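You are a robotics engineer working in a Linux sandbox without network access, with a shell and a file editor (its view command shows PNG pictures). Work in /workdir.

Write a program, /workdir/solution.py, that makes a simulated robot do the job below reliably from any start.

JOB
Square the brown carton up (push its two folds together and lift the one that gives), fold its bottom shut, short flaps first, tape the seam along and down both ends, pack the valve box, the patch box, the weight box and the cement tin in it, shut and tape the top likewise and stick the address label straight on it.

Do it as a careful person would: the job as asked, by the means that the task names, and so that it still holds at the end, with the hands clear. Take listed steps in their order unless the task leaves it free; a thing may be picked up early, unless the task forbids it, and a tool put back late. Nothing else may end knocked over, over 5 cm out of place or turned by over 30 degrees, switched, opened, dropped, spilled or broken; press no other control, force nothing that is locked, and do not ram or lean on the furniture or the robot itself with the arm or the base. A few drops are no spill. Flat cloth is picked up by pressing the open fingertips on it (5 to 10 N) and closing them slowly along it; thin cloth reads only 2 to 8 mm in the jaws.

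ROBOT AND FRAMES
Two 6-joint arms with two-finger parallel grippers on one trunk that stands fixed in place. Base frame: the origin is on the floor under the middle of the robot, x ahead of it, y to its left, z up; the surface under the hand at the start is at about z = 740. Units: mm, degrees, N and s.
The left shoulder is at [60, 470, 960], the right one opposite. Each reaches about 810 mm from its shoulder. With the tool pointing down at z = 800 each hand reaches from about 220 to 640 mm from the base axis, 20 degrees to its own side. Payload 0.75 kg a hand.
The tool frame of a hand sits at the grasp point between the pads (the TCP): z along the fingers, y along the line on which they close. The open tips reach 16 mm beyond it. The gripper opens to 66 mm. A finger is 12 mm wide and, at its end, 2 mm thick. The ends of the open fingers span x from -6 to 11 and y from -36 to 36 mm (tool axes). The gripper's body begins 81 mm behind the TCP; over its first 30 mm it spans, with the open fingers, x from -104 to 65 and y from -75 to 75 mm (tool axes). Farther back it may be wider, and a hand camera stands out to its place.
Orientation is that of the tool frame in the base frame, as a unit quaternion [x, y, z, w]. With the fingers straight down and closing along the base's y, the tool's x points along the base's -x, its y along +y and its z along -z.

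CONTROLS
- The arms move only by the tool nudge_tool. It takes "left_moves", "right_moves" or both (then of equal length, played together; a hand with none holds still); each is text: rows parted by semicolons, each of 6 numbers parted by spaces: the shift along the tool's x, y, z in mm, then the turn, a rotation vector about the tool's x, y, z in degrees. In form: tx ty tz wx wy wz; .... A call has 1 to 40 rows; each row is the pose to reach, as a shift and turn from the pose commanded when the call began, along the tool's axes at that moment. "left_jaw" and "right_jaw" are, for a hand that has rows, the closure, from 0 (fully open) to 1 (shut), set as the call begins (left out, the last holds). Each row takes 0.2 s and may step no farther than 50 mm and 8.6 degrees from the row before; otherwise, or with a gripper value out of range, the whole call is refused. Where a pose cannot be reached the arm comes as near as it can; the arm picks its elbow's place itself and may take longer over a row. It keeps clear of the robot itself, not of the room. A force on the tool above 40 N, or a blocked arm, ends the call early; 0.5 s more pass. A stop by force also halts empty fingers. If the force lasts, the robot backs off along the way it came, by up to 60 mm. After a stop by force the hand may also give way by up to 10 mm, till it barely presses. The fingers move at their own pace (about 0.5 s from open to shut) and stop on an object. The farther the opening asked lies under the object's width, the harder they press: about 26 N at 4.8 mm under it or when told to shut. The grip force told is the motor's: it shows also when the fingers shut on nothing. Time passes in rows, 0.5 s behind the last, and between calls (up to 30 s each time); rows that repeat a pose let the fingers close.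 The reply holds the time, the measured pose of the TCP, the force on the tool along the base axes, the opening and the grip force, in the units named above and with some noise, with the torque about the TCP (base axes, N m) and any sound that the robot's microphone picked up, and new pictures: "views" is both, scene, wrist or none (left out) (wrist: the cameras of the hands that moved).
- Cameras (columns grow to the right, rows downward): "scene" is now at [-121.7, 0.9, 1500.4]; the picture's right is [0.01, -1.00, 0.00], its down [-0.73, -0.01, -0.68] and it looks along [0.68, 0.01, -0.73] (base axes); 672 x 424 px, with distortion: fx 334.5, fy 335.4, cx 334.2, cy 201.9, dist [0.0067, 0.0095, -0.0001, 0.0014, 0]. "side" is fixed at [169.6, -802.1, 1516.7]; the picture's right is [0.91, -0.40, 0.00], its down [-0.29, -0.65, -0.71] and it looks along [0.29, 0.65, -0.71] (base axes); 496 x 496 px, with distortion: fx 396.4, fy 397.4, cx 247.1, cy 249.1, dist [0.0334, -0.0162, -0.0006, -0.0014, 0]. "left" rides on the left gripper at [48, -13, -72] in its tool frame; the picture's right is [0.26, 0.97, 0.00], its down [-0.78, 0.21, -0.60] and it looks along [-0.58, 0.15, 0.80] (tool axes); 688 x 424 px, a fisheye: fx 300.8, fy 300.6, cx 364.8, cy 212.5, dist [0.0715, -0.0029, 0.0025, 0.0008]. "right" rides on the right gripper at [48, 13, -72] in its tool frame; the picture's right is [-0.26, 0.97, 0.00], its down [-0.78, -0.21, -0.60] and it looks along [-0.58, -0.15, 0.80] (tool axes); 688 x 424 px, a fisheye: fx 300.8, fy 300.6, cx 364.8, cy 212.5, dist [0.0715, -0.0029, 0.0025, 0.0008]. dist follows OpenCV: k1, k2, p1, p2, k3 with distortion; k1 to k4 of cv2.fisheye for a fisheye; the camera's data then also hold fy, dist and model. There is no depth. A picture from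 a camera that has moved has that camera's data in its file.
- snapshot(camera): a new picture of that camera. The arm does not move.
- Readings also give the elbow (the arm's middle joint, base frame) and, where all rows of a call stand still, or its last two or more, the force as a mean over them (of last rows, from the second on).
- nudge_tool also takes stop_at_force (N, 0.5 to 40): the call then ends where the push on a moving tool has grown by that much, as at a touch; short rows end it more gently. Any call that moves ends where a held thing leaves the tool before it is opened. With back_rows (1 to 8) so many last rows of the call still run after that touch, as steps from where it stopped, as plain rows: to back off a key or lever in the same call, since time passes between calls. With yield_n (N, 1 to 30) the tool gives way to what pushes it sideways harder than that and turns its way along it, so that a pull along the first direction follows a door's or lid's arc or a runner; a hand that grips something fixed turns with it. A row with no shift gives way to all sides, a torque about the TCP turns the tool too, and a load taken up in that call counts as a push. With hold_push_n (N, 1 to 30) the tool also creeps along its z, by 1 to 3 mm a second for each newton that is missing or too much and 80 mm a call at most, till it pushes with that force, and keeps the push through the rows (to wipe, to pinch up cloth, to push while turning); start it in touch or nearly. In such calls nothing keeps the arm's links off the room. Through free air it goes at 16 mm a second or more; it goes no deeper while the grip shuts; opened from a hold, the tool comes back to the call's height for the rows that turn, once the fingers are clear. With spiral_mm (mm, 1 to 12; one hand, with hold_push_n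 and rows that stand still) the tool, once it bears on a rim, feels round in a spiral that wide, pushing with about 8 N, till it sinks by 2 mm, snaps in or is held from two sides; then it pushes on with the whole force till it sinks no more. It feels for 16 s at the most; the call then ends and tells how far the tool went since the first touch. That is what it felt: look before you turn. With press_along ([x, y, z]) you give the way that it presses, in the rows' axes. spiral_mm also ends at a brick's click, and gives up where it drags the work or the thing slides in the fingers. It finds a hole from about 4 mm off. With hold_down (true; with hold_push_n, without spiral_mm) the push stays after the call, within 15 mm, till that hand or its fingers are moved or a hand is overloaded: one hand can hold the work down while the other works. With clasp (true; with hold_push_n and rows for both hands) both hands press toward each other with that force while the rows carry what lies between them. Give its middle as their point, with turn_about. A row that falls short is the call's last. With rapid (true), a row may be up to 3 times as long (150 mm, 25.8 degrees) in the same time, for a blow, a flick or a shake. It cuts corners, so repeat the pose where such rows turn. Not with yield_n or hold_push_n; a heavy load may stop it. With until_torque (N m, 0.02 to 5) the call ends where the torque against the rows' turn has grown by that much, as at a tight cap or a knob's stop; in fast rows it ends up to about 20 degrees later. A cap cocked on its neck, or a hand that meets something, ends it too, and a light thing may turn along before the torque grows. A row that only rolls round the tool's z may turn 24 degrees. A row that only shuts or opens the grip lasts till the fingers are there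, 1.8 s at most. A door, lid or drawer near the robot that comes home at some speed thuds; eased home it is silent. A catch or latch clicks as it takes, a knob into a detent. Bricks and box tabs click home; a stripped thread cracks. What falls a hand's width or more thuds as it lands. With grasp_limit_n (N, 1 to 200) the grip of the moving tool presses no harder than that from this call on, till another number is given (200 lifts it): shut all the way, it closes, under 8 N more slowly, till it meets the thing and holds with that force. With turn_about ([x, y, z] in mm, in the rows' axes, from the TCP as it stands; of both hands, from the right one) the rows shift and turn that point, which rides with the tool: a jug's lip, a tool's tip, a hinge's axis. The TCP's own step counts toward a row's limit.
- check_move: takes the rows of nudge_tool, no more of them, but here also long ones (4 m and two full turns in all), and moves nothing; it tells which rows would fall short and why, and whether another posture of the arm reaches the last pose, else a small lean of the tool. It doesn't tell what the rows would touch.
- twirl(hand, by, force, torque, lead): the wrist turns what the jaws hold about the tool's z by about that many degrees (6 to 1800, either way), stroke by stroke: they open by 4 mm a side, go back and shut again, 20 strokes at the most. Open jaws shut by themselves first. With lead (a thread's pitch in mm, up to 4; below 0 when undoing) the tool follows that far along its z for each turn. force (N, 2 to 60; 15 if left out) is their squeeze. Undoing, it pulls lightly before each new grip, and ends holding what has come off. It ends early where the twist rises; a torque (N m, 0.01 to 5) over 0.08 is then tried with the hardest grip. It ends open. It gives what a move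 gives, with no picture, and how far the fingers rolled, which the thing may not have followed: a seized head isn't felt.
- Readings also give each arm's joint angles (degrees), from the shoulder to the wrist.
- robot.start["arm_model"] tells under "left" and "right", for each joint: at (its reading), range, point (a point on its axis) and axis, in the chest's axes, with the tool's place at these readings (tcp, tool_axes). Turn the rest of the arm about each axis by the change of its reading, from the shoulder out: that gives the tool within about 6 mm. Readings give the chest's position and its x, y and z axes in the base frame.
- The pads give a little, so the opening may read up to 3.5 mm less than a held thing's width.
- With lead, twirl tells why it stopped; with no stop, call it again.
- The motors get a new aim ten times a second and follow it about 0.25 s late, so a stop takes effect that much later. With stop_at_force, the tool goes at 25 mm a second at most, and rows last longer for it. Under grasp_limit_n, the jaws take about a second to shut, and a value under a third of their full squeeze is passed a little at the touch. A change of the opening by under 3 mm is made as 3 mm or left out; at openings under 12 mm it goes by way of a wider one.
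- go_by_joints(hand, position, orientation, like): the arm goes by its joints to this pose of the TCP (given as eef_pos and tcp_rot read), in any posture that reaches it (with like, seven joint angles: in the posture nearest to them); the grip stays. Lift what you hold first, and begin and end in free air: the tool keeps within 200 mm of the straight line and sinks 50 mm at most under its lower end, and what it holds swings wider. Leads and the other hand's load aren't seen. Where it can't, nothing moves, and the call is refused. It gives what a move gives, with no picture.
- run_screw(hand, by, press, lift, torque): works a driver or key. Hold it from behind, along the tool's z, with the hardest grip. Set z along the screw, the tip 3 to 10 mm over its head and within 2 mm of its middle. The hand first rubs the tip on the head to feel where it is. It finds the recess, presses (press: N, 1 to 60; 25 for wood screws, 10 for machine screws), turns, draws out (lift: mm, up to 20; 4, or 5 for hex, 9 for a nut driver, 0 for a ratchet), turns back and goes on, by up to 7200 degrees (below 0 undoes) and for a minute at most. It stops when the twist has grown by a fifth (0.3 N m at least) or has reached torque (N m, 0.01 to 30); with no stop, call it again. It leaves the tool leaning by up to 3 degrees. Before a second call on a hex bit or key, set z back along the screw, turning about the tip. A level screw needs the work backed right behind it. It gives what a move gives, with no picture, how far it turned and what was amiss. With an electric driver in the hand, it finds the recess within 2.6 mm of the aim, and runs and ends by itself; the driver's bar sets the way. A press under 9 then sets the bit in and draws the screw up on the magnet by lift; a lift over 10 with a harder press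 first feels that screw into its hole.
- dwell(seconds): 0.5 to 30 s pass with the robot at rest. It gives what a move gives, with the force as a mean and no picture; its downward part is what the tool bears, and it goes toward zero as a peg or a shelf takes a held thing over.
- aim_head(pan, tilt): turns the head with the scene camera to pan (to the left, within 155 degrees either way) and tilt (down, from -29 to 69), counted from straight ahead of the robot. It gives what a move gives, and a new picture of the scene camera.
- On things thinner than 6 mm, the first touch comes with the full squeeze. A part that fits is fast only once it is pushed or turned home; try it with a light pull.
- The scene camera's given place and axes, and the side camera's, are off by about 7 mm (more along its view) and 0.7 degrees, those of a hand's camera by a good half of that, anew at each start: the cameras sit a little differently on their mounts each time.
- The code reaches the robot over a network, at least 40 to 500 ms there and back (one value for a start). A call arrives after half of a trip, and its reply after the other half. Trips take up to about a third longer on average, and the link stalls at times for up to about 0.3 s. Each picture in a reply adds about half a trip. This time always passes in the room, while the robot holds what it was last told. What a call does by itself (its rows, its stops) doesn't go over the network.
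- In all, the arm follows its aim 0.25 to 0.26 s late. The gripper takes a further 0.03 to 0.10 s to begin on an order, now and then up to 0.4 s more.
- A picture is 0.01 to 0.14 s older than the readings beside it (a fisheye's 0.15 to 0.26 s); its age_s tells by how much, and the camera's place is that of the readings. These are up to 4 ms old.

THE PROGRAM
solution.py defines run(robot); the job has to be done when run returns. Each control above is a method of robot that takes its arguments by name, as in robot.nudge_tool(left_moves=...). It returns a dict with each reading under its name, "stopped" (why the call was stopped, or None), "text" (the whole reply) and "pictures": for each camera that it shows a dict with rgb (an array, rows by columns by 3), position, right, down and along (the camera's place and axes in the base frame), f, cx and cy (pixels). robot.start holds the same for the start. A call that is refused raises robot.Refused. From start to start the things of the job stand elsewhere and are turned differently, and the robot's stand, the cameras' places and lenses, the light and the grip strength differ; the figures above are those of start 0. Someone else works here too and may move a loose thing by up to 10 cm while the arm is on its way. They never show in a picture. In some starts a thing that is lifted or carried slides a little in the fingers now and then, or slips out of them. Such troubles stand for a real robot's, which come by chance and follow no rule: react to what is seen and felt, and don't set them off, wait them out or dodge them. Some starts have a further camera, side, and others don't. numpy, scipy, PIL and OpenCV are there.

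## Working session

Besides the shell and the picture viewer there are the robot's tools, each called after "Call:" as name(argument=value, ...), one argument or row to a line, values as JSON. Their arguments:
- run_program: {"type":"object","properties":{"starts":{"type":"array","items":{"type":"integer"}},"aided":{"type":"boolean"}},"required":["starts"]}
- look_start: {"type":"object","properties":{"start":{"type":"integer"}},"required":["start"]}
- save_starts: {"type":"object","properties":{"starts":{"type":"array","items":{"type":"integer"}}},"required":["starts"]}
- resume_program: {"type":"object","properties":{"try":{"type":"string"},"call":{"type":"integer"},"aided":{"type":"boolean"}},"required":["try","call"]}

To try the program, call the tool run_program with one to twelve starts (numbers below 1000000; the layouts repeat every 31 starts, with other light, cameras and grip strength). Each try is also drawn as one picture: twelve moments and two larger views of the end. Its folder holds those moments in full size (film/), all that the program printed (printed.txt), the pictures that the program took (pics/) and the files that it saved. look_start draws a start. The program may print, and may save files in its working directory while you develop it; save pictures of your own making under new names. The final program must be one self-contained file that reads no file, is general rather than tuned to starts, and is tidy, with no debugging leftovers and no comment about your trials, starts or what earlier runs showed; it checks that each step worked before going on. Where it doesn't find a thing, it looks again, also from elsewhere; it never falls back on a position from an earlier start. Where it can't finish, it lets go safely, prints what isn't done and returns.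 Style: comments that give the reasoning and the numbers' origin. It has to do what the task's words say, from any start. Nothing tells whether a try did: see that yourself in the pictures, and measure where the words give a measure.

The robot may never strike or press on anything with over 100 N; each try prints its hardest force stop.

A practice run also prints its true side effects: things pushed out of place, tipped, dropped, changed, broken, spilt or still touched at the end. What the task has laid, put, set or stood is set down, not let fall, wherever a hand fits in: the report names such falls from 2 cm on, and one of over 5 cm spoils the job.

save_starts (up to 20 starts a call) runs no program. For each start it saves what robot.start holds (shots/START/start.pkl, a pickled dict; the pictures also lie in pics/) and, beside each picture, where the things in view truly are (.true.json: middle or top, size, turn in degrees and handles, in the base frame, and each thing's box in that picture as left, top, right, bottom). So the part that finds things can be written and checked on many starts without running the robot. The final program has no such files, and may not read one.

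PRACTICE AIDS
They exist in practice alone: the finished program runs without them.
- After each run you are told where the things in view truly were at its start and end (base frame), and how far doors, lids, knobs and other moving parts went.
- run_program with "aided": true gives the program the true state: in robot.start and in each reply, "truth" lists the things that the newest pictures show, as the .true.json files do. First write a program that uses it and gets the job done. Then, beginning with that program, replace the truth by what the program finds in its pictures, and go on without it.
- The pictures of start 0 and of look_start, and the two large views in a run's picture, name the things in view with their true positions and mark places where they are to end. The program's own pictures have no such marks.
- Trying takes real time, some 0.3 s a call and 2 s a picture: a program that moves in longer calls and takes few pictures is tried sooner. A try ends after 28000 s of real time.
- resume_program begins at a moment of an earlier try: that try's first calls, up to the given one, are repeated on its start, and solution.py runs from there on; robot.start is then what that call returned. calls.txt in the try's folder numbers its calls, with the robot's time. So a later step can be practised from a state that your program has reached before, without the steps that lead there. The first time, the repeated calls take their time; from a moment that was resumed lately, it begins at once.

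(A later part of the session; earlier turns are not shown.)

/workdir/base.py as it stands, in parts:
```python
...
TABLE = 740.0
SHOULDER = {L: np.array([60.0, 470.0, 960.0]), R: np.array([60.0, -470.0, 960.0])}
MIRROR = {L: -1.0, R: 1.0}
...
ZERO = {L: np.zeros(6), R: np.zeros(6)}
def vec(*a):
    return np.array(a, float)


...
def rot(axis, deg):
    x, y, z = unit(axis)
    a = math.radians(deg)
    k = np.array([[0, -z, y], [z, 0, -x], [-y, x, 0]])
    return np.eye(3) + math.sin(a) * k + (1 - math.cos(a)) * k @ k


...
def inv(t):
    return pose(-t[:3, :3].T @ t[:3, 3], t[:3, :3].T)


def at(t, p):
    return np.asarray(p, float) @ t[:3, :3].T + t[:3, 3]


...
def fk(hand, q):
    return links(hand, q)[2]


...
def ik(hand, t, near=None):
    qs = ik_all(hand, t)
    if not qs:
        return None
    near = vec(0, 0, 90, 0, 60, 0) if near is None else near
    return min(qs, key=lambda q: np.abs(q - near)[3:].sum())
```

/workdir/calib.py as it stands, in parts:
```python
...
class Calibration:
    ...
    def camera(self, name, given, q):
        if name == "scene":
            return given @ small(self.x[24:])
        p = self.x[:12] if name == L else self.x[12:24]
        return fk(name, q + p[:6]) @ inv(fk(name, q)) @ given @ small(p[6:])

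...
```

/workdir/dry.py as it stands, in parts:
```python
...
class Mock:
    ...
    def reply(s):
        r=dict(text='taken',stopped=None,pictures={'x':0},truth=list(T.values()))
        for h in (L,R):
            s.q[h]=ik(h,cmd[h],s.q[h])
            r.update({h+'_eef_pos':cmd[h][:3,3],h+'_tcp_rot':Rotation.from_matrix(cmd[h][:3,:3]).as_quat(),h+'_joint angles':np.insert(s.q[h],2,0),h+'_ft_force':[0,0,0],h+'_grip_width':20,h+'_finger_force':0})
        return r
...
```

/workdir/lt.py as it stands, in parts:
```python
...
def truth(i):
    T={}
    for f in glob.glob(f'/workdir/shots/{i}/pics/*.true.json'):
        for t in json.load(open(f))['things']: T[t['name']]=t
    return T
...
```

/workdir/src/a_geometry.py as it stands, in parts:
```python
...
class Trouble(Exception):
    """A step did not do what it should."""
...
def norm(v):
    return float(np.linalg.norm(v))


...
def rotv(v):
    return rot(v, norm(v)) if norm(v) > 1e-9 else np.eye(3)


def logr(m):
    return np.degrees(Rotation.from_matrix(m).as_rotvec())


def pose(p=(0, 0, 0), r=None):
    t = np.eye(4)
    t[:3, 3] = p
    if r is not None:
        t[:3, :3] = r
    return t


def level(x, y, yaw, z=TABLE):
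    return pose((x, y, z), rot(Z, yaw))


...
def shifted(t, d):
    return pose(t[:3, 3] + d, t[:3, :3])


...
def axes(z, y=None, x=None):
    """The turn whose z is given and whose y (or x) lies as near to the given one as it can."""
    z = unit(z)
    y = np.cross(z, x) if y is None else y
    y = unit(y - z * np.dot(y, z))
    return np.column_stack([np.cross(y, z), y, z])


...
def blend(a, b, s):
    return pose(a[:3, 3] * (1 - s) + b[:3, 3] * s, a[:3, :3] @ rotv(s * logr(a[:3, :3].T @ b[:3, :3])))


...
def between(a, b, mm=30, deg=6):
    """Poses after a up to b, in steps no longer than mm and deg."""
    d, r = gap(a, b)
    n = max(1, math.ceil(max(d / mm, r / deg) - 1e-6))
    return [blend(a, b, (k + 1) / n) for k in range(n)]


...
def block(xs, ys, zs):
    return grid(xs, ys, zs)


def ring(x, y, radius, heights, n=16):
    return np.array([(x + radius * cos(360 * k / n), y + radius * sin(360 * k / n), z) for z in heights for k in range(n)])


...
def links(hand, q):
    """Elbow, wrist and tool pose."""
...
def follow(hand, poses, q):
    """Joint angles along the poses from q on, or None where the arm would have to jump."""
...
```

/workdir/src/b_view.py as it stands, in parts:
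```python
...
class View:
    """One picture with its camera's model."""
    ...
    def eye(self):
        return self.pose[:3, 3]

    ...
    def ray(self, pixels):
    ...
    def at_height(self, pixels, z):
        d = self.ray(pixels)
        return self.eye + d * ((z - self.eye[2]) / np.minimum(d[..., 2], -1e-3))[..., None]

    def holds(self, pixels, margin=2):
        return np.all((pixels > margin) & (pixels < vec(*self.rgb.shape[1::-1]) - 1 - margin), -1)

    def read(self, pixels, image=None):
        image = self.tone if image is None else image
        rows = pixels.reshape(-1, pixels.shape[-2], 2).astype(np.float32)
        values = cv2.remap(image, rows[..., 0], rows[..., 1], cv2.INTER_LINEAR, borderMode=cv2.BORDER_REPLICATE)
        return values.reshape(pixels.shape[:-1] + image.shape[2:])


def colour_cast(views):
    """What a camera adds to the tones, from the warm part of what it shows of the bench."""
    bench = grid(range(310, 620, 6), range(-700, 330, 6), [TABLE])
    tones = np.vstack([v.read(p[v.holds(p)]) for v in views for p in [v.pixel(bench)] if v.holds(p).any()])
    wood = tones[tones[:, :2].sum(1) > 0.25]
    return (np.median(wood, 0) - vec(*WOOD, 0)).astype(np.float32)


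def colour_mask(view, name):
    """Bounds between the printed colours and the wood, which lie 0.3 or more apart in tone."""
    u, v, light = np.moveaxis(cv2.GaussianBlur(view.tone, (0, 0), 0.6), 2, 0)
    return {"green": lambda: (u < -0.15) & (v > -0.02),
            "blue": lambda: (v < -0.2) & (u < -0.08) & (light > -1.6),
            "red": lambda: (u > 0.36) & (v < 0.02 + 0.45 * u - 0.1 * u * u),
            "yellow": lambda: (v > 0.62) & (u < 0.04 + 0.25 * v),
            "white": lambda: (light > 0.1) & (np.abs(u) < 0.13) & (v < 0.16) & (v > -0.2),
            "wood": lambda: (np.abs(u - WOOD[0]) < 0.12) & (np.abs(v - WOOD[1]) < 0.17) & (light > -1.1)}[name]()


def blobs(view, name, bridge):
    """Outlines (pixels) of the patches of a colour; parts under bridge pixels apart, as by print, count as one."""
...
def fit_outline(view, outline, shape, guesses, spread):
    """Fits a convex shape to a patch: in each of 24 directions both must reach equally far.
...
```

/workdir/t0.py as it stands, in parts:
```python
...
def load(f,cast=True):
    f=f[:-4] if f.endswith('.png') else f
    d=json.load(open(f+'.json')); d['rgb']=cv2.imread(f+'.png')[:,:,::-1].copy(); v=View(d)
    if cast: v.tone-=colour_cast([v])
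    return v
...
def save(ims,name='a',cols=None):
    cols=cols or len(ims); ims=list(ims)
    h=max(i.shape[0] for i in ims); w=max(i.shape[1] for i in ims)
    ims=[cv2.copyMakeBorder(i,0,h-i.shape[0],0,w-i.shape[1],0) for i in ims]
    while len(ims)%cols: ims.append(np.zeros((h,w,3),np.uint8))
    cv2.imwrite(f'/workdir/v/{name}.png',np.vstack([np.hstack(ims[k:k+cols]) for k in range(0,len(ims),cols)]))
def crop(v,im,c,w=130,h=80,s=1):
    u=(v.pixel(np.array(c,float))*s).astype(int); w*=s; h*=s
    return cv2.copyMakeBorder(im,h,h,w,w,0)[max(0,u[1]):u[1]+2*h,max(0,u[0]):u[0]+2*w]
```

```bash
cd /workdir && for f in exp2.py exp9.py exp15.py exp18.py exp22.py exp26.py; do echo "#### $f"; cat $f; done; echo "### 011"; sed -n '/^def run/,$p' runs/011_*/solution.py; echo "### 019"; sed -n '/^RES/,$p' runs/019_*/solution.py | cut -c1-250
```

```text
#### exp2.py
def run(robot):
    b = Bot(robot)
    b.call("aim_head", pan=-5, tilt=55)
    yl, yr = 107, -303
    tl = tipat((393, yl + 28, 746), lean(22, -Y), Y)
    tr = tipat((391, yr - 18, 746), lean(25, Y), -Y)
    b.goto({L: shifted(tl, 120 * Z), R: shifted(tr, 120 * Z)})
    b.move({L: shifted(tl, 20 * Z), R: shifted(tr, 20 * Z)}, fix=1); b.rep()
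    for k in range(8):
        b.move({L: shifted(b.cmd[L], -4 * Z), R: shifted(b.cmd[R], -4 * Z)}); b.rep("down")
    zt = b.pose[R][2, 3]
    b.move({L: shifted(b.cmd[L], 4 * Z)})
    y0 = tr[1, 3]
    for h in (0, 3, 5, 7):
        t = pose((tr[0, 3], y0, zt + h), tr[:3, :3])
        b.move({R: t}, mm=8, fix=2); b.rep("h%d" % h, [R])
        for k in range(14):
            dz = np.clip(zt + h - b.pose[R][2, 3], -2, 2)
            b.move({R: shifted(b.cmd[R], 6 * Y + dz * Z)}, mm=3)
            if b.o["right_ft_force"][1] < -24 or b.o["stopped"]: break
        b.call("snapshot", camera="right"); b.rep("pushed"); b.carton()
        y0 = b.pose[R][1, 3] - 10
        c = b.cmd[R].copy()
        b.move({R: shifted(c, 45 * Z + 3 * Y)}, mm=5, views="scene"); b.rep("lifted", [R]); b.carton()
        if b.T.get("brown carton left wall", {}).get("now", 2) > 4: break
        b.move({R: c}, mm=8)
#### exp9.py
def run(robot):
    b = Bot(robot, **RES)
    K = kt(b)
    l = K[:3, 0]
    def at_(a, r=60, gap=3.5):
        return {R: tipat(flap_tip(K, -X, -1, a, r, gap), lean(45, l), l), L: tipat(flap_tip(K, X, -1, a, r, gap), lean(45, -l), -l)}
    def arc(angles, *more):
        ts = [at_(a) for a in angles] + list(more)
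        return b.send({h: b.line(b.cmd[h], ts[0][h]) + [t[h] for t in ts[1:]] for h in (L, R)})
    arc(np.arange(0, 41, 10))
    for hold in (0.5, 0.5, 0.5, 10, 30, 30):
        arc(np.arange(50, 131, 8)); b.call("dwell", seconds=hold); kt(b, "held %g" % hold)
        arc(np.arange(120, 39, -8)); kt(b, "released")
    for k in range(2):
        b.call("dwell", seconds=15); kt(b, "later")
#### exp15.py
def run(robot):
    b = Bot(robot, **RES)
    b.goto({L: shifted(b.cmd[L], vec(0, 120, 100)), R: shifted(b.cmd[R], vec(0, -40, 120))}, left_jaw=0)
    W = top_frame(kt(b))
    wedge = lambda z: W @ tipat((5, 0, z), lean(10, X), -X)
    def pinch(s, e, a, depth=22, up=1):
        ar = math.radians(a); d = vec(-s * math.sin(ar), 0, math.cos(ar))
        return W @ tipat(long_pt(s, a, 66, e * (120 - depth), 0), -e * Y, up * d)
    A = lambda a, depth=22: pinch(1, 1, a, depth)
    B = lambda a, depth=22: pinch(-1, -1, a, depth, -1)
    b.goto({R: wedge(110)}, right_jaw=0)
    enter(b, L, [A(0, -40)] + [A(a) for a in range(0, 91, 10)])
    b.move({R: wedge(45)}, fix=1)
    b.move({R: wedge(-16)}, mm=6)
    b.jaw(R, b.o["right_grip_width"] - 2.5, 2)
    b.move({R: wedge(-33)}, mm=4); b.rep("wedged", [R]); W = top_frame(kt(b))
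    b.move({L: A(0)}, mm=15, views="wrist"); b.jaw(L, 0); b.rep("pinch", [L]); kt(b)
    through(b, [{L: A(a)} for a in range(0, 26, 5)]); kt(b); b.rep("25")
    through(b, [{L: A(a)} for a in range(30, 56, 5)]); kt(b); b.rep("55")
    b.jaw(R, 10); kt(b)
    b.move({R: shifted(b.cmd[R], -130 * b.cmd[R][:3, 2])}, mm=15); kt(b)
    through(b, [{L: A(a)} for a in range(60, 96, 5)]); W = top_frame(kt(b)); b.rep("95", [L])
    b.move({R: shifted(b.cmd[R], vec(0, -160, 0))}, right_jaw=0)
    enter(b, R, [B(0, -40)] + [B(a) for a in range(0, 91, 10)])
    b.move({R: B(0)}, mm=15); b.jaw(R, 0); b.rep("pinch", [R]); kt(b)
    through(b, [{R: B(a)} for a in range(0, 46, 5)]); kt(b); b.rep("45")
    through(b, [{R: B(a)} for a in range(50, 96, 5)]); kt(b); b.rep("95"); b.call("snapshot", camera="side")
    b.call("dwell", seconds=3)
    b.send({L: [A(a) for a in range(90, 44, -5)], R: [B(a) for a in range(90, 44, -5)]}); kt(b)
    b.send({L: [A(45)] * 3, R: [B(45)] * 3}, left_jaw=J(30), right_jaw=J(30)); kt(b)
    b.move({L: A(45, -40), R: B(45, -40)}, mm=15); kt(b)
#### exp18.py
def run(robot):
    b = Bot(robot, **RES)
    b.goto({L: shifted(b.cmd[L], vec(0, 120, 100)), R: shifted(b.cmd[R], vec(0, -40, 120))}, left_jaw=0)
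    W = top_frame(kt(b))
    wedge = lambda z: W @ tipat((5, 0, z), lean(10, X), -X)
    def pinch(s, e, a, depth=22, up=1):
        ar = math.radians(a); d = vec(-s * math.sin(ar), 0, math.cos(ar))
        return W @ tipat(long_pt(s, a, 66, e * (120 - depth), 0), -e * Y, up * d)
    A = lambda a, depth=22: pinch(1, 1, a, depth, -1)
    B = lambda a, depth=22: pinch(-1, -1, a, depth, -1)
    b.goto({R: wedge(110)}, right_jaw=0)
    W1 = pose((430, -185, 927), rot(Z, 38)); enter(b, L, [A(0, -40)] + [A(a) for a in list(range(0, 91, 10)) + [70, 45]] + [blend(W, W1, f) @ inv(W) @ A(45) for f in np.linspace(0, 1, 8)])
    b.move({R: wedge(45)}, fix=1)
    b.move({R: wedge(-16)}, mm=6)
    b.jaw(R, b.o["right_grip_width"] - 2.5, 2)
    b.move({R: wedge(-33)}, mm=4); b.rep("wedged", [R]); W = top_frame(kt(b))
    b.move({L: A(0)}, mm=15); b.jaw(L, 0); b.rep("pinch", [L]); kt(b)
    through(b, [{L: A(a)} for a in range(0, 26, 5)]); b.rep("25")
    through(b, [{L: A(a)} for a in range(30, 56, 5)]); b.rep("55")
    b.jaw(R, 10); kt(b)
    b.move({R: shifted(b.cmd[R], -130 * b.cmd[R][:3, 2])}, mm=15); kt(b)
    through(b, [{L: A(a)} for a in range(60, 86, 5)]); W = top_frame(kt(b)); b.rep("95", [L])
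    b.move({R: shifted(b.cmd[R], vec(0, -160, 0))}, right_jaw=0)
    enter(b, R, [B(0, -40)] + [B(a) for a in range(0, 91, 10)])
    b.move({R: B(0)}, mm=15); b.jaw(R, 0); b.rep("pinch", [R]); kt(b)
    through(b, [{R: B(a)} for a in range(0, 46, 5)]); b.rep("45")
    through(b, [{R: B(a)} for a in range(50, 86, 5)]); b.rep("95")
    b.call("dwell", seconds=3)
    b.send({L: [A(a) for a in range(80, 44, -5)], R: [B(a) for a in range(80, 44, -5)]}); kt(b)
    b.jaw(R, 30); b.move({R: pinch(-1, -1, 45, -40, -1)}, mm=15)
    b.move({R: shifted(b.cmd[R], vec(0, -10, 80))}, right_jaw=J(50)); b.jump(R, pose((400, -430, 950), axes(lean(30, X), -Y)))
    W1 = pose((430, -185, 927), rot(Z, 38))
    rel = inv(W) @ b.cmd[L]
    b.send({L: [blend(W, W1, f) @ rel for f in np.linspace(0, 1, 16)[1:]]}); W = top_frame(kt(b))
    b.jaw(L, 30); b.move({L: A(45, -40)}, mm=15)
    hold = lambda z: W @ tipat((0, 85, z), lean(45, -Y), -Y)
    b.move({L: shifted(b.cmd[L], vec(0, 20, 50))}, left_jaw=0)
    enter(b, L, [hold(90), hold(40), hold(-10)])
    b.move({L: hold(55)}); b.move({L: hold(-14)}, mm=8); b.rep("hold", [L]); W = top_frame(kt(b))
    G = gun_frame(dict(centre=[493, -432, 769], yaw=31)); H = grip2(35, -192); g = G @ H
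    enter(b, R, [shifted(g, 110 * Z), g])
    b.move({R: shifted(g, 40 * Z)}, fix=1); b.move({R: g}, mm=10, fix=1); b.rep("at", [R])
    b.jaw(R, 0); b.rep("shut", [R])
    for dz in (40, 50, 60, 60):
        b.move({R: shifted(b.cmd[R], dz * Z)}, mm=10, views="scene"); b.rep("lift", [R]); H = gun_in_hand(b)
    b.call("snapshot", camera="side"); b.call("snapshot", camera="right")
#### exp22.py
def run(robot):
    b = Bot(robot, **RES)
    W = top_frame(kt(b))
    G = gun_frame(dict(centre=[493, -432, 769], yaw=31)); g = G @ pose((-194, 34, -9), axes(lean(49, X), -Y))
    b.move({R: shifted(b.cmd[R], vec(-70, -60, 60))})
    b.goto({R: shifted(g, vec(-30, -40, 260))})
    b.move({R: shifted(g, 50 * Z)})
    b.move({R: shifted(g, 0 * Z)}, mm=6)
    b.jaw(R, 50); b.move({R: shifted(g, 120 * Z)})
    b.goto({R: look(R, at(W, (-90, -240, 50)), at(W, (0, -122, -100)), -Z)}, views="wrist", right_jaw=0)
#### exp26.py
def run(robot):
    b = Bot(robot, **RES)
    W = top_frame(kt(b)); H = pose((-199, 30, -14.3), axes(lean(45.6, X), -Y))
    off = np.zeros(3)
    P = lambda s, z, beta: W @ gun_at(vec(0, s, z) + off, beta, Y) @ H
    def rep(tag):
        g = inv(W) @ b.pose[R] @ inv(H)
        state(b); K, _ = truth_carton(b.T); H2 = gun_in_hand(b, -1)
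        log("#%d %s roller" % (b.n, tag), g[:3, 3], b.o["right_grip_width"], "true", (inv(top_frame(K)) @ b.pose[R] @ inv(H2))[:3, 3], "K", K[:3, 3], "off", off)
    def go(s, z, beta, **kw):
        b.move({R: P(s, z, beta)}, **kw)
        off[0] += 0.5 * (0 - (inv(W) @ b.pose[R] @ inv(H))[0, 3])
    off[0] = -8
    for s, beta in ((-20, 75), (20, 68), (60, 60)):
        go(s, -2, beta, mm=10, deg=2)
    rep("top")
    go(95, -4, 52, mm=8, deg=2); rep("top"); go(130, -6, 40, mm=8, deg=2); rep("end")
    go(138, 15, 30, mm=6, deg=2); rep("off")
    go(132, 14, 20, mm=6, deg=2); rep("down")
    go(105, 14, 20, mm=4); rep("press")
    go(105, -12, 20, mm=4); rep("press")
    b.move({R: P(130, -15, 40)}, mm=6, deg=3); rep("off")
    b.move({R: P(130, -20, 58)}, mm=6, deg=3); rep("tilt")
    b.move({R: P(180, -20, 58)}, mm=6, deg=3); rep("away")
    b.call("snapshot", camera="side")
### 011
def run(robot):
    b = Bot(robot, **RES)
    b.move({L: tipat((395, 131, 750), lean(50, -Y), Y)}, mm=4, deg=2); state(b); b.rep(); b.carton()
    B = vec(405, -110, 743)
    def C(a, r=170): return B + r * vec(0, -math.cos(math.radians(a)), math.sin(math.radians(a)))
    def tip(a): return shifted(tipat(C(a, max(150, 175 - (a - 35))), lean(min(25 + (a - 35) * 1.0, 70), Y), -Y), 5 * Z)
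    a0 = 37
    for a1 in (60, 90, 105, 120):
        b.send({R: [tip(a) for a in range(a0, a1 + 1, 2)]})
        state(b); b.rep("at %d" % a1, [R]); b.carton()
        a0 = a1
        if a1 >= 90:
            b.send({R: [tip(a) for a in range(a1, 58, -3)]}); b.call("dwell", seconds=3); state(b); b.carton(); a0 = 60
    b.call("snapshot", camera="side")
### 019
RES=dict(cmd={'left':np.array([[-1.7970255354075434e-17, 0.9999999999999999, -2.8978186059609485e-17, 395.0], [0.6427876096865394, 2.4386519886142065e-17, -0.7660444431189781, 143.25671108990366], [-0.766044443118978, 3.1119608850785686e-17, -0.64278
def run(robot):
    b = Bot(robot, **RES)
    def hands(th, rl=90, rr=155, yl=128):
        s, c = math.sin(math.radians(th)), math.cos(math.radians(th))
        return {L: tipat((412, yl, 742 + rl * s), lean(72, -Y), Y), R: tipat((415, yl - 240 - (rr - rl) * c, 742 + rr * s), lean(65, Y), -Y)}
    t = hands(90)
    b.move({L: shifted(b.cmd[L], 40 * Z)}, mm=10)
    b.move({L: t[L]}, mm=10, deg=3); state(b); b.rep("L up"); b.carton()
    for th in (90, 100, 110, 120, 130):
        b.move(hands(th), mm=5, fix=1); state(b); b.rep("th %d" % th); b.carton()
    b.call("snapshot", camera="side")
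    for th in (110, 90):
        b.move(hands(th), mm=5); state(b); b.carton()
    b.move({L: shifted(b.cmd[L], 50 * Y + 20 * Z), R: shifted(b.cmd[R], -50 * Y)}, mm=6); state(b); b.carton()
    b.call("dwell", seconds=10); state(b); b.carton()
```

View /workdir/v/a.png

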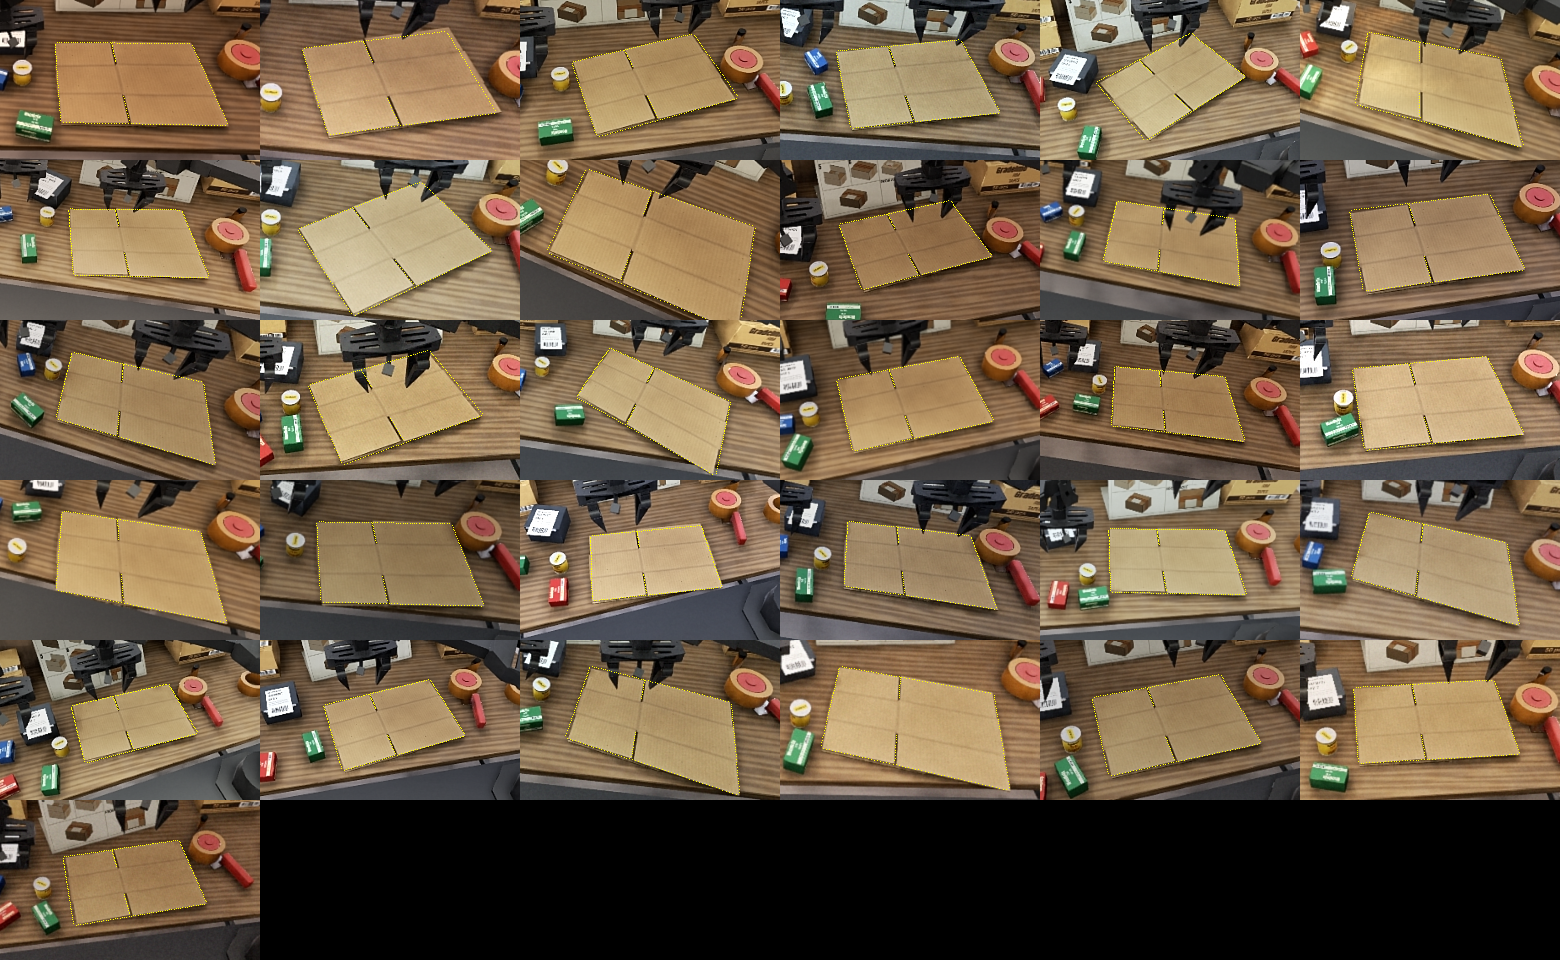

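View /workdir/start0/pics/000_scene.png

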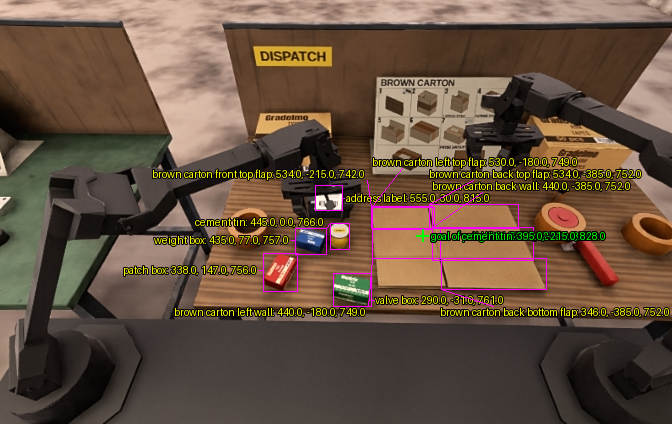

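```bash
cd /workdir && cat lt.py && cat lay.py | head -40 && python3 -c "
from lt import truth
T=truth(0)
for k,v in T.items(): print(k,{a:b for a,b in v.items() if a!='name'})
" | cut -c1-260; ls runs/038_*/ | head -30; ls runs | tail -32 | tr '\n' ' '
```

```text
import json,pickle,glob
def truth(i):
    T={}
    for f in glob.glob(f'/workdir/shots/{i}/pics/*.true.json'):
        for t in json.load(open(f))['things']: T[t['name']]=t
    return T
def start(i): return pickle.load(open(f'/workdir/shots/{i}/start.pkl','rb'))
exec(open('dev.py').read())
ims=[]
for n in range(31):
    T={}
    for f in glob.glob(f'shots/{n}/pics/*.true.json'):
        for t in json.load(open(f))['things']: T[t['name']+('2' if t['name']=='spare tape roll' and t['centre'][1]<-100 else '')]=t
    s=0.2; im=np.full((110,280,3),255,np.uint8)
    px=lambda p:(int((600-p[1])*s),int((750-p[0])*s))
    def box(c,a,b,yaw,col):
        r=rot(Z,yaw); P=[np.array(c)+r@vec(i*a/2,j*b/2,0) for i,j in((1,1),(1,-1),(-1,-1),(-1,1))]
        cv2.polylines(im,[np.array([px(p) for p in P])],True,col,1)
    c=T.get('brown carton')
    if c: r=rot(Z,c['yaw']); box(np.array(c['centre'])+r@vec(85,0,0),410,272,c['yaw'],(0,80,160))
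    for k,t in T.items():
        if k.startswith('brown') or 'centre' not in t: continue
        sz=t.get('size',[50,50]); box(t['centre'],sz[0],sz[1],t['yaw'],(0,0,255) if 'gun' in k else (0,160,255) if 'roll' in k else (0,0,0) if 'label' in k else (0,160,0))
    cv2.drawMarker(im,px((400,-150)),(255,0,0),0,8); cv2.putText(im,str(n),(2,12),0,0.4,(0,0,0)); im[0]=0; im[:,0]=0
    ims.append(im)
save(ims,'a',5)
brown carton {'centre': [440.0, -215.0, 742.0], 'size': [240.0, 101.0, 4.0], 'yaw': -90.0, 'tilt': 0, 'foot_top_z': [740.0, 743.0], 'box': [85, 20, 247, 152]}
valve box {'centre': [290.0, -31.0, 761.0], 'size': [85.0, 48.0, 42.0], 'yaw': -102.0, 'tilt': 0, 'foot_top_z': [740.0, 782.0], 'box': [252, -59, 386, 55]}
brown carton inside {'top': [395.0, -215.0, 828.0], 'size': [228.0, 158.0], 'yaw': -90.0}
patch box {'centre': [338.0, 147.0, 756.0], 'size': [80.0, 52.0, 32.0], 'yaw': -21.0, 'tilt': 0, 'foot_top_z': [740.0, 772.0], 'box': [437, 69, 544, 176]}
weight box {'centre': [435.0, 77.0, 757.0], 'size': [70.0, 45.0, 34.0], 'yaw': 72.0, 'tilt': 0, 'foot_top_z': [740.0, 774.0], 'box': [343, 142, 426, 223]}
cement tin {'centre': [445.0, 0.0, 766.0], 'size': [50.0, 50.0, 52.0], 'yaw': -90.0, 'tilt': 0, 'foot_top_z': [740.0, 792.0], 'box': [276, 139, 336, 207]}
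address label {'centre': [555.0, 30.0, 815.0], 'size': [76.0, 114.0, 0.0], 'yaw': -90.0, 'tilt': 0, 'foot_top_z': [814.0, 816.0], 'box': [260, 238, 352, 326]}
brown carton back wall {'centre': [440.0, -385.0, 752.0], 'moves': 'turns', 'axis': [-1.0, 0.0, 0.0], 'pivot': [440.0, -505.0, 750.0], 'now': 178.0, 'shut_open': [90.0, 0.0], 'box': [-6, -12, 135, 157]}
brown carton back top flap {'centre': [534.0, -385.0, 752.0], 'handles': [[569.0, -385.0, 752.0]], 'moves': 'turns', 'axis': [0.0, 1.0, 0.0], 'pivot': [491.0, -385.0, 752.0], 'now': 0.0, 'shut_open': [90.0, 0.0], 'box': [-8, 65, 118, 181]}
brown carton right wall {'centre': [440.0, -420.0, 745.0], 'moves': 'turns', 'axis': [-1.0, 0.0, 0.0], 'pivot': [440.0, -335.0, 743.0], 'now': 2.0, 'shut_open': [90.0, 0.0]}
brown carton right top flap {'centre': [530.0, -420.0, 745.0], 'handles': [[565.0, -420.0, 745.0]], 'moves': 'turns', 'axis': [0.0, -1.0, 0.03], 'pivot': [487.0, -420.0, 745.0], 'now': -0.0, 'shut_open': [90.0, 0.0]}
brown carton back bottom flap {'centre': [346.0, -385.0, 752.0], 'handles': [[311.0, -424.0, 752.0]], 'moves': 'turns', 'axis': [0.0, -1.0, 0.0], 'pivot': [389.0, -385.0, 752.0], 'now': 0.0, 'shut_open': [90.0, 0.0], 'box': [4, -78, 143, 86]}
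brown carton front top flap {'centre': [534.0, -215.0, 742.0], 'handles': [[569.0, -215.0, 742.0]], 'moves': 'turns', 'axis': [0.0, -1.0, 0.0], 'pivot': [491.0, -215.0, 742.0], 'now': 0.0, 'shut_open': [90.0, 0.0], 'box': [100, 135, 109, 163]}
brown carton right bottom flap {'centre': [350.0, -420.0, 745.0], 'handles': [[315.0, -393.0, 744.0]], 'moves': 'turns', 'axis': [0.0, 1.0, -0.03], 'pivot': [393.0, -420.0, 745.0], 'now': -0.0, 'shut_open': [90.0, 0.0]}
brown carton left wall {'centre': [440.0, -180.0, 749.0], 'moves': 'turns', 'axis': [-1.0, 0.0, 0.0], 'pivot': [440.0, -265.0, 750.0], 'now': 2.0, 'shut_open': [90.0, 0.0], 'box': [86, 27, 244, 158]}
brown carton left top flap {'centre': [530.0, -180.0, 749.0], 'handles': [[565.0, -180.0, 749.0]], 'moves': 'turns', 'axis': [0.0, 1.0, -0.03], 'pivot': [487.0, -180.0, 749.0], 'now': 0.0, 'shut_open': [90.0, 0.0], 'box': [102, 126, 160, 163]}
runs/038_start3/:
calls.txt
cmd001.pkl
cmd002.pkl
cmd003.pkl
cmd004.pkl
cmd005.pkl
cmd006.pkl
cmd007.pkl
cmd008.pkl
cmd009.pkl
cmd010.pkl
cmd011.pkl
cmd012.pkl
cmd013.pkl
film
film.png
log.txt
obs001.pkl
obs002.pkl
obs003.pkl
obs004.pkl
obs005.pkl
obs006.pkl
obs007.pkl
obs008.pkl
obs009.pkl
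obs010.pkl
obs011.pkl
obs012.pkl
036_start8 037_start15 037_start8 038_start3 038_start8 039_start8 040_start8 041_start8 042_start8 043_start8 044_start8 045_start8 046_start8 047_start8 048_start8 049_start8 050_start8 051_start8 052_start8 053_start8 054_start8 055_start8 056_start8 057_start8 058_start8 059_start8 060_start8 061_start8 062_start8 063_start8 064_start8 065_start8 
```

```bash
cd /workdir && cat > src/c_robot.py <<'EOF'


# ---------------------------------------------------------------- self-calibration
# The wrists' readings are off by degrees and the cameras sit a little askew. Both stay so for the whole job,
# so they are found once: the rays to a feature that two pictures share have to meet.

# Hand poses for it (x, y off the middle, z, lean ahead, lean inward, roll), varied so that every joint turns.
SURVEY = ((330, 330, 960, 0.0, 0.0, -60), (450, 380, 930, 0.6, -0.2, 0), (460, 200, 1000, 0.5, 0.9, 60),
          (300, 170, 930, 0.1, 0.7, -50), (380, 150, 1010, 0.0, 0.3, 40), (500, 280, 980, 0.9, 0.4, -40),
          (300, 400, 900, 0.3, 0.5, 70), (400, 260, 900, -0.1, 0.0, 10))
# Unknowns, with the spreads that the robot's description gives: joints and camera mount of each arm, head camera.
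ARM_SPREAD = [0.7] * 3 + [4.0] * 3 + [4.0] * 3 + [0.3] * 3
SPREAD = np.array(ARM_SPREAD + ARM_SPREAD + [6.0] * 3 + [0.6] * 3)
FIRST = {L: 0, R: 12, "scene": 24}


def survey_pose(hand, k):
    x, y, z, ahead, inward, roll = SURVEY[k]
    m = MIRROR[hand]
    return pose((x, -m * y, z), axes(vec(ahead, m * inward, -1), Y) @ rot(Z, m * roll))


def true_camera(errors, name, given, q):
    e = errors[FIRST[name]:]
    if name == "scene":
        return given @ pose(e[:3], rotv(e[3:6]))
    return fk(name, q + e[:6]) @ inv(fk(name, q)) @ given @ pose(e[6:9], rotv(e[9:12]))


def shared_features(views):
    """For features seen in two pictures: the pictures' numbers and the rays in the cameras' axes."""
    sift = cv2.SIFT_create(1500, contrastThreshold=0.02)
    found = []
    for view in views:
        points, words = sift.detectAndCompute(cv2.cvtColor(view.rgb, cv2.COLOR_RGB2GRAY), None)
        found.append((view.ray([p.pt for p in points]) @ view.pose[:3, :3], words))
    shared = []
    for i, j in itertools.combinations(range(len(views)), 2):
        pairs = [a for a, b in cv2.BFMatcher().knnMatch(found[i][1], found[j][1], k=2) if a.distance < 0.75 * b.distance]
        a, b = found[i][0][[p.queryIdx for p in pairs]], found[j][0][[p.trainIdx for p in pairs]]
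        # A feature that stays put in the picture is on the hand itself.
        keep = (a[:, 2] > 0.3) & (b[:, 2] > 0.3) & (np.linalg.norm(a - b, axis=1) > 0.01)
        a, b = a[keep], b[keep]
        if len(a) >= 15:
            agree = cv2.findEssentialMat(a[:, :2] / a[:, 2:], b[:, :2] / b[:, 2:], np.eye(3), cv2.RANSAC, 0.999, 0.004)[1]
            keep = [] if agree is None else np.flatnonzero(agree.ravel())
            if len(keep) >= 12:
                shared += [(i, j, a[k], b[k]) for k in keep[::1 + len(keep) // 80]]
    if len(shared) < 500:
        raise Trouble("too few features to calibrate by")
    return [np.array(column) for column in zip(*shared)]


def calibrate(shots):
    """shots: (camera, view as given, joint readings). Returns the errors and the median miss in pixels."""
    first, second, rays_a, rays_b = shared_features([view for _, view, _ in shots])

    def misses(errors):
        c = np.array([true_camera(errors, name, view.pose, q) for name, view, q in shots])
        a = np.einsum("nij,nj->ni", c[first, :3, :3], rays_a)
        b = np.einsum("nij,nj->ni", c[second, :3, :3], rays_b)
        base = c[second, :3, 3] - c[first, :3, 3]
        na, nb = np.cross(base, a), np.cross(base, b)
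        return 300 * np.sum(na * b, 1) / np.sqrt(np.sum(na * na + nb * nb, 1))

    errors = np.zeros(len(SPREAD))
    # False matches count for less and less.
    for scale, bound in ((8.0, np.arcsinh), (4.0, np.tanh), (1.0, np.tanh)):
        errors = least_squares(lambda e: np.r_[scale * bound(misses(e) / scale), 0.7 * e / SPREAD], errors, max_nfev=20).x
    return errors, float(np.median(np.abs(misses(errors))))


# ---------------------------------------------------------------- the robot

OPEN = 66.0
TIP = 16.0      # the fingertips reach this far beyond the TCP
# The hand cameras' nominal places; only used to aim them.
CAMERA = {hand: pose((48, 13 * m, -72), axes((-0.58, -0.15 * m, 0.80), vec(-0.78, -0.21 * m, -0.60))) for hand, m in MIRROR.items()}


def tips(point, along, mount):
    """The tool pose with its fingertips at point, its fingers along a direction and its wide mount toward another."""
    r = axes(along, x=-np.asarray(mount, float))
    return pose(np.asarray(point, float) - TIP * r[:, 2], r)


def eye_at(hand, eye, target, down):
    """The tool pose whose camera is at eye and looks at target."""
    return pose(eye, axes(np.subtract(target, eye), np.asarray(down, float))) @ inv(CAMERA[hand])


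def softness(hand, q):
    """Per joint: how far it sags, and by how much friction holds it back (degrees, fitted to readings of free moves)."""
    elbow, wrist, tool = links(hand, q)
    shoulder, out = SHOULDER[hand], rot(Z, MIRROR[hand] * q[0])[:, 0]
    masses = (elbow + wrist) / 2 + wrist + 110 * tool[:3, 2]
    on_shoulder = ((shoulder + elbow) / 2 + masses - 3 * shoulder) @ out / 1000
    on_elbow = (masses - 2 * elbow) @ out / 1000
    return vec(0, 1.55 * on_shoulder, 0.7 * on_elbow, 0, 0, 0), vec(0.2, 0.62 + 0.5 * abs(on_shoulder), 0.46, 0.3, 0.3, 0.3)


class Arm:
    """aim is the true pose that is wanted; told is what the controller got, with sag, friction and errors allowed for."""

    def __init__(self, hand):
        self.hand = hand
        self.side, self.bias = np.zeros(6), np.zeros(6)
        self.jaw, self.load = OPEN, None
        self.q = self.pose = self.read = self.aim = self.told = self.force = self.width = None

    def take(self, reply):
        h = self.hand
        self.read = pose(reply[h + "_eef_pos"], Rotation.from_quat(reply[h + "_tcp_rot"]).as_matrix())
        self.q = np.delete(np.array(reply[h + "_joint angles"], float), 2) + ZERO[h]
        self.pose = fk(h, self.q)
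        self.force, self.width = np.array(reply[h + "_ft_force"], float), reply[h + "_grip_width"]

    def halt(self):
        self.aim, self.told, self.bias = self.pose.copy(), self.read.copy(), np.zeros(6)

    def aimed_joints(self):
        q = ik(self.hand, self.aim, self.q)
        return self.q if q is None else q

    def order(self, q, before):
        """The joint readings to ask for, so that the arm gets from before to q."""
        self.side = np.clip(self.side + (q - before) / 0.15, -1, 1)
        self.bias = self.bias * np.exp(-np.abs(q - before).max() / 40)
        sag, friction = softness(self.hand, q)
        return q - ZERO[self.hand] - sag + self.side * friction + self.bias


class Bot:
    def __init__(self, robot):
        self.robot = robot
        self.arm = {hand: Arm(hand) for hand in (L, R)}
        self.errors = np.zeros(len(SPREAD))
        self.casts = {}
        self.reply = None
        self.take(robot.start)
        for arm in self.arm.values():
            arm.halt()

    def take(self, reply):
        self.reply = reply
        for arm in self.arm.values():
            if arm.hand + "_eef_pos" in reply:
                arm.take(reply)
            # After any stop the controller holds both arms where they are.
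            if reply.get("stopped"):
                arm.halt()

    def call(self, control, **arguments):
        try:
            self.take(getattr(self.robot, control)(**arguments))
        except self.robot.Refused as refusal:
            raise Trouble(f"{control} was refused: {refusal}") from None
        if self.reply.get("stopped"):
            raise Trouble(f"a move was stopped: {self.reply['stopped']}")

    def jump(self, hand, q):
        """Goes by the joints: the only way to bend the wrist the other way."""
        arm = self.arm[hand]
        order = arm.order(q, arm.q)
        told = fk(hand, order)
        self.call("go_by_joints", hand=hand, position=told[:3, 3].tolist(), like=np.insert(order, 2, 0).tolist(),
                  orientation=Rotation.from_matrix(told[:3, :3]).as_quat().tolist())
        arm.aim, arm.told = fk(hand, q), told

    def send(self, paths, jaws=None, rest=0, **options):
        """Plays the hands' poses together, one a row, and then rests for some rows. jaws: openings in mm."""
        count = max(map(len, paths.values())) + rest
        paths = {hand: (list(path) + [path[-1]] * count)[:count] for hand, path in paths.items()}
        orders = {}
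        for hand, path in paths.items():
            arm = self.arm[hand]
            first = arm.aimed_joints()
            joints = follow(hand, path, first)
            if joints is None:
                raise Trouble(f"the {hand} arm can't reach {path[-1][:3, 3].round()}")
            orders[hand] = [arm.told] + [fk(hand, arm.order(q, before)) for before, q in zip([first] + joints, joints)]
        for hand, opening in (jaws or {}).items():
            self.arm[hand].jaw = opening
            options[hand + "_jaw"] = float(np.clip(1 - opening / OPEN, 0, 1))
        rows = []
        for k in range(count):
            parts = max(len(between(order[k], order[k + 1], 49, 8.4)) for order in orders.values())
            rows += [(k, {hand: blend(order[k], order[k + 1], (i + 1) / parts) for hand, order in orders.items()}) for i in range(parts)]
        for begin in range(0, len(rows), 40):
            batch = rows[begin:begin + 40]
            for hand in paths:
                arm = self.arm[hand]
                steps = [inv(arm.told) @ row[hand] for _, row in batch]
                options[hand + "_moves"] = ";".join(" ".join(f"{v:.3f}" for v in (*t[:3, 3], *logr(t[:3, :3]))) for t in steps)
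                arm.told, arm.aim = batch[-1][1][hand], paths[hand][batch[-1][0]]
            self.call("nudge_tool", **options)

    def move(self, goals, mm=30, deg=6, **options):
        """Straight lines to a pose, or through a list of them; the hands pass their corners together."""
        goals = {hand: [self.arm[hand].aim] + (goal if isinstance(goal, list) else [goal]) for hand, goal in goals.items()}
        paths = {hand: [] for hand in goals}
        for k in range(1, max(map(len, goals.values()))):
            legs = {hand: (goal[min(k, len(goal)) - 1], goal[min(k, len(goal) - 1)]) for hand, goal in goals.items()}
            count = max(len(between(a, b, mm, deg)) for a, b in legs.values())
            for hand, (a, b) in legs.items():
                paths[hand] += [blend(a, b, (i + 1) / count) for i in range(count)]
        self.send(paths, **options)

    def shift(self, shifts, **options):
        self.move({hand: shifted(self.arm[hand].aim, d) for hand, d in shifts.items()}, **options)

    def settle(self, *hands):
        """Makes up for what friction has left. Only for hands in free air: in touch it would press."""
        for hand in hands:
            arm = self.arm[hand]
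            miss = arm.aimed_joints() - arm.q
            off = np.abs(miss) > 0.12
            arm.bias = arm.bias + miss * (off & (miss * arm.side > 0))
            arm.side = np.where(off, np.sign(miss), arm.side)
        self.send({hand: [self.arm[hand].aim] for hand in hands}, rest=1)

    def grip(self, jaws, rows=4, **options):
        self.send({hand: [self.arm[hand].aim] * rows for hand in jaws}, jaws, **options)

    def raw_view(self, camera):
        self.call("snapshot", camera=camera)
        return View(self.reply["pictures"][camera])

    def correct(self, camera, view, q):
        view.pose = true_camera(self.errors, camera, view.pose, q)
        view.tone = view.tone - self.casts[camera]
        return view

    def see(self, camera="scene"):
        view = self.raw_view(camera)
        return self.correct(camera, view, self.arm[camera].q - ZERO[camera] if camera in self.arm else None)

    def survey(self):
        """Calibrates, and returns the pictures that it took for that."""
        for hand, arm in self.arm.items():
            # At the start the controller's aim is not where the hand has sagged to; a joint move sets it anew.
            self.jump(hand, arm.q)
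        self.call("aim_head", pan=-8, tilt=52)
        shots = []
        for k in range(len(SURVEY)):
            self.send({hand: joint_line(hand, arm.aimed_joints(), ik(hand, survey_pose(hand, k), arm.q))
                       for hand, arm in self.arm.items()}, rest=2)
            shots += [(hand, self.raw_view(hand), arm.q) for hand, arm in self.arm.items()]
            if k == 1:
                shots.append(("scene", self.raw_view("scene"), None))
        self.errors, miss = calibrate(shots)
        if miss > 1.0:
            raise Trouble("the cameras' pictures don't agree")
        for hand, arm in self.arm.items():
            zero, aimed = self.errors[FIRST[hand]:][:6], arm.aimed_joints()
            ZERO[hand], arm.q, arm.aim = zero, arm.q + zero, fk(hand, aimed + zero)
            arm.pose = fk(hand, arm.q)
        for name, view, q in shots:
            view.pose = true_camera(self.errors, name, view.pose, q)
        self.casts = {camera: colour_cast([view for name, view, _ in shots if name == camera]) for camera in FIRST}
        for name, view, _ in shots:
            view.tone = view.tone - self.casts[name]
        return [view for _, view, _ in shots]


def joint_line(hand, a, b):
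    """The tool's poses while the joints go evenly from a to b, a row apart."""
    fine = [fk(hand, a + (b - a) * k / 12) for k in range(13)]
    count = max(1, math.ceil(12 * max(max(d / 42, r / 7.5) for d, r in map(gap, fine, fine[1:]))), math.ceil(np.abs(b - a).max() / 12))
    return [fk(hand, a + (b - a) * (k + 1) / count) for k in range(count)]
EOF
cat >> src/d_things.py <<'EOF'


# The goods: length, width and height, and the colour that each is known by.
VALVE, PATCH, WEIGHT, TIN = "valve box", "patch box", "weight box", "cement tin"
GOODS = {VALVE: (85, 48, 42), PATCH: (80, 52, 32), WEIGHT: (70, 45, 34), TIN: (50, 50, 52)}
COLOUR = {VALVE: "green", PATCH: "red", WEIGHT: "blue", TIN: "tin"}


def corners_of(name, size):
    a, b, h = size
    return ring(0, 0, a / 2, (0, h), 20) if name == TIN else block((-a / 2, a / 2), (-b / 2, b / 2), (0, h))


def fit_patches(view, colour, corners, height, fits_here, yaws, floor=TABLE):
    """Fits a shape that stands on floor to each patch of a colour. Returns (mean miss, frame), best first."""
    found = []
    for outline in blobs(view, colour, 5 if view.fisheye else 3):
        middle = view.at_height(outline, floor + height / 2).mean(0)
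        if fits_here(middle) and view.holds(outline, 1).all():
            guesses = [(*(middle - rot(Z, yaw) @ corners.mean(0))[:2], yaw) for yaw in yaws]
            x, miss = fit_outline(view, outline, lambda x: at(level(*x, floor), corners), guesses, vec(30, 30, 60))
            found.append((miss, level(*x, floor)))
    return sorted(found, key=lambda f: f[0])


def find_good(view, name, fits_here, floor=TABLE):
    size = GOODS[name]
    return fit_patches(view, COLOUR[name], corners_of(name, size), size[2], fits_here, (0,) if name == TIN else (0, 60, 120), floor)
EOF
python3 - <<'EOF'
import re
s=open('/workdir/src/b_view.py').read()
s=s.replace('''            "white": lambda''','''            "tin": lambda: (v > 0.62) & (u < 0.04 + 0.25 * v) | (light > 0.1) & (np.abs(u) < 0.13) & (v < 0.16) & (v > -0.2),
            "white": lambda''')
open('/workdir/src/b_view.py','w').write(s)
EOF
cat > t2.py <<'EOF'
exec(open('t0.py').read())
ims=[]
for n in (0,1,4,8,13,15,17,19,22,24,27,30):
    v=load(f'shots/{n}/pics/000_scene')
    im=v.rgb[:,:,::-1].copy(); m=im//3
    for k,c in dict(wood=(40,70,100),green=(0,255,0),blue=(255,80,0),red=(0,0,255),yellow=(0,255,255),white=(255,255,255)).items(): m[colour_mask(v,k)]=c
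    ims.append(crop(v,m,(430,-100,740),260,100))
save(ims,'a',3)
EOF
python3 t2.py
```

```text
(no output)
```

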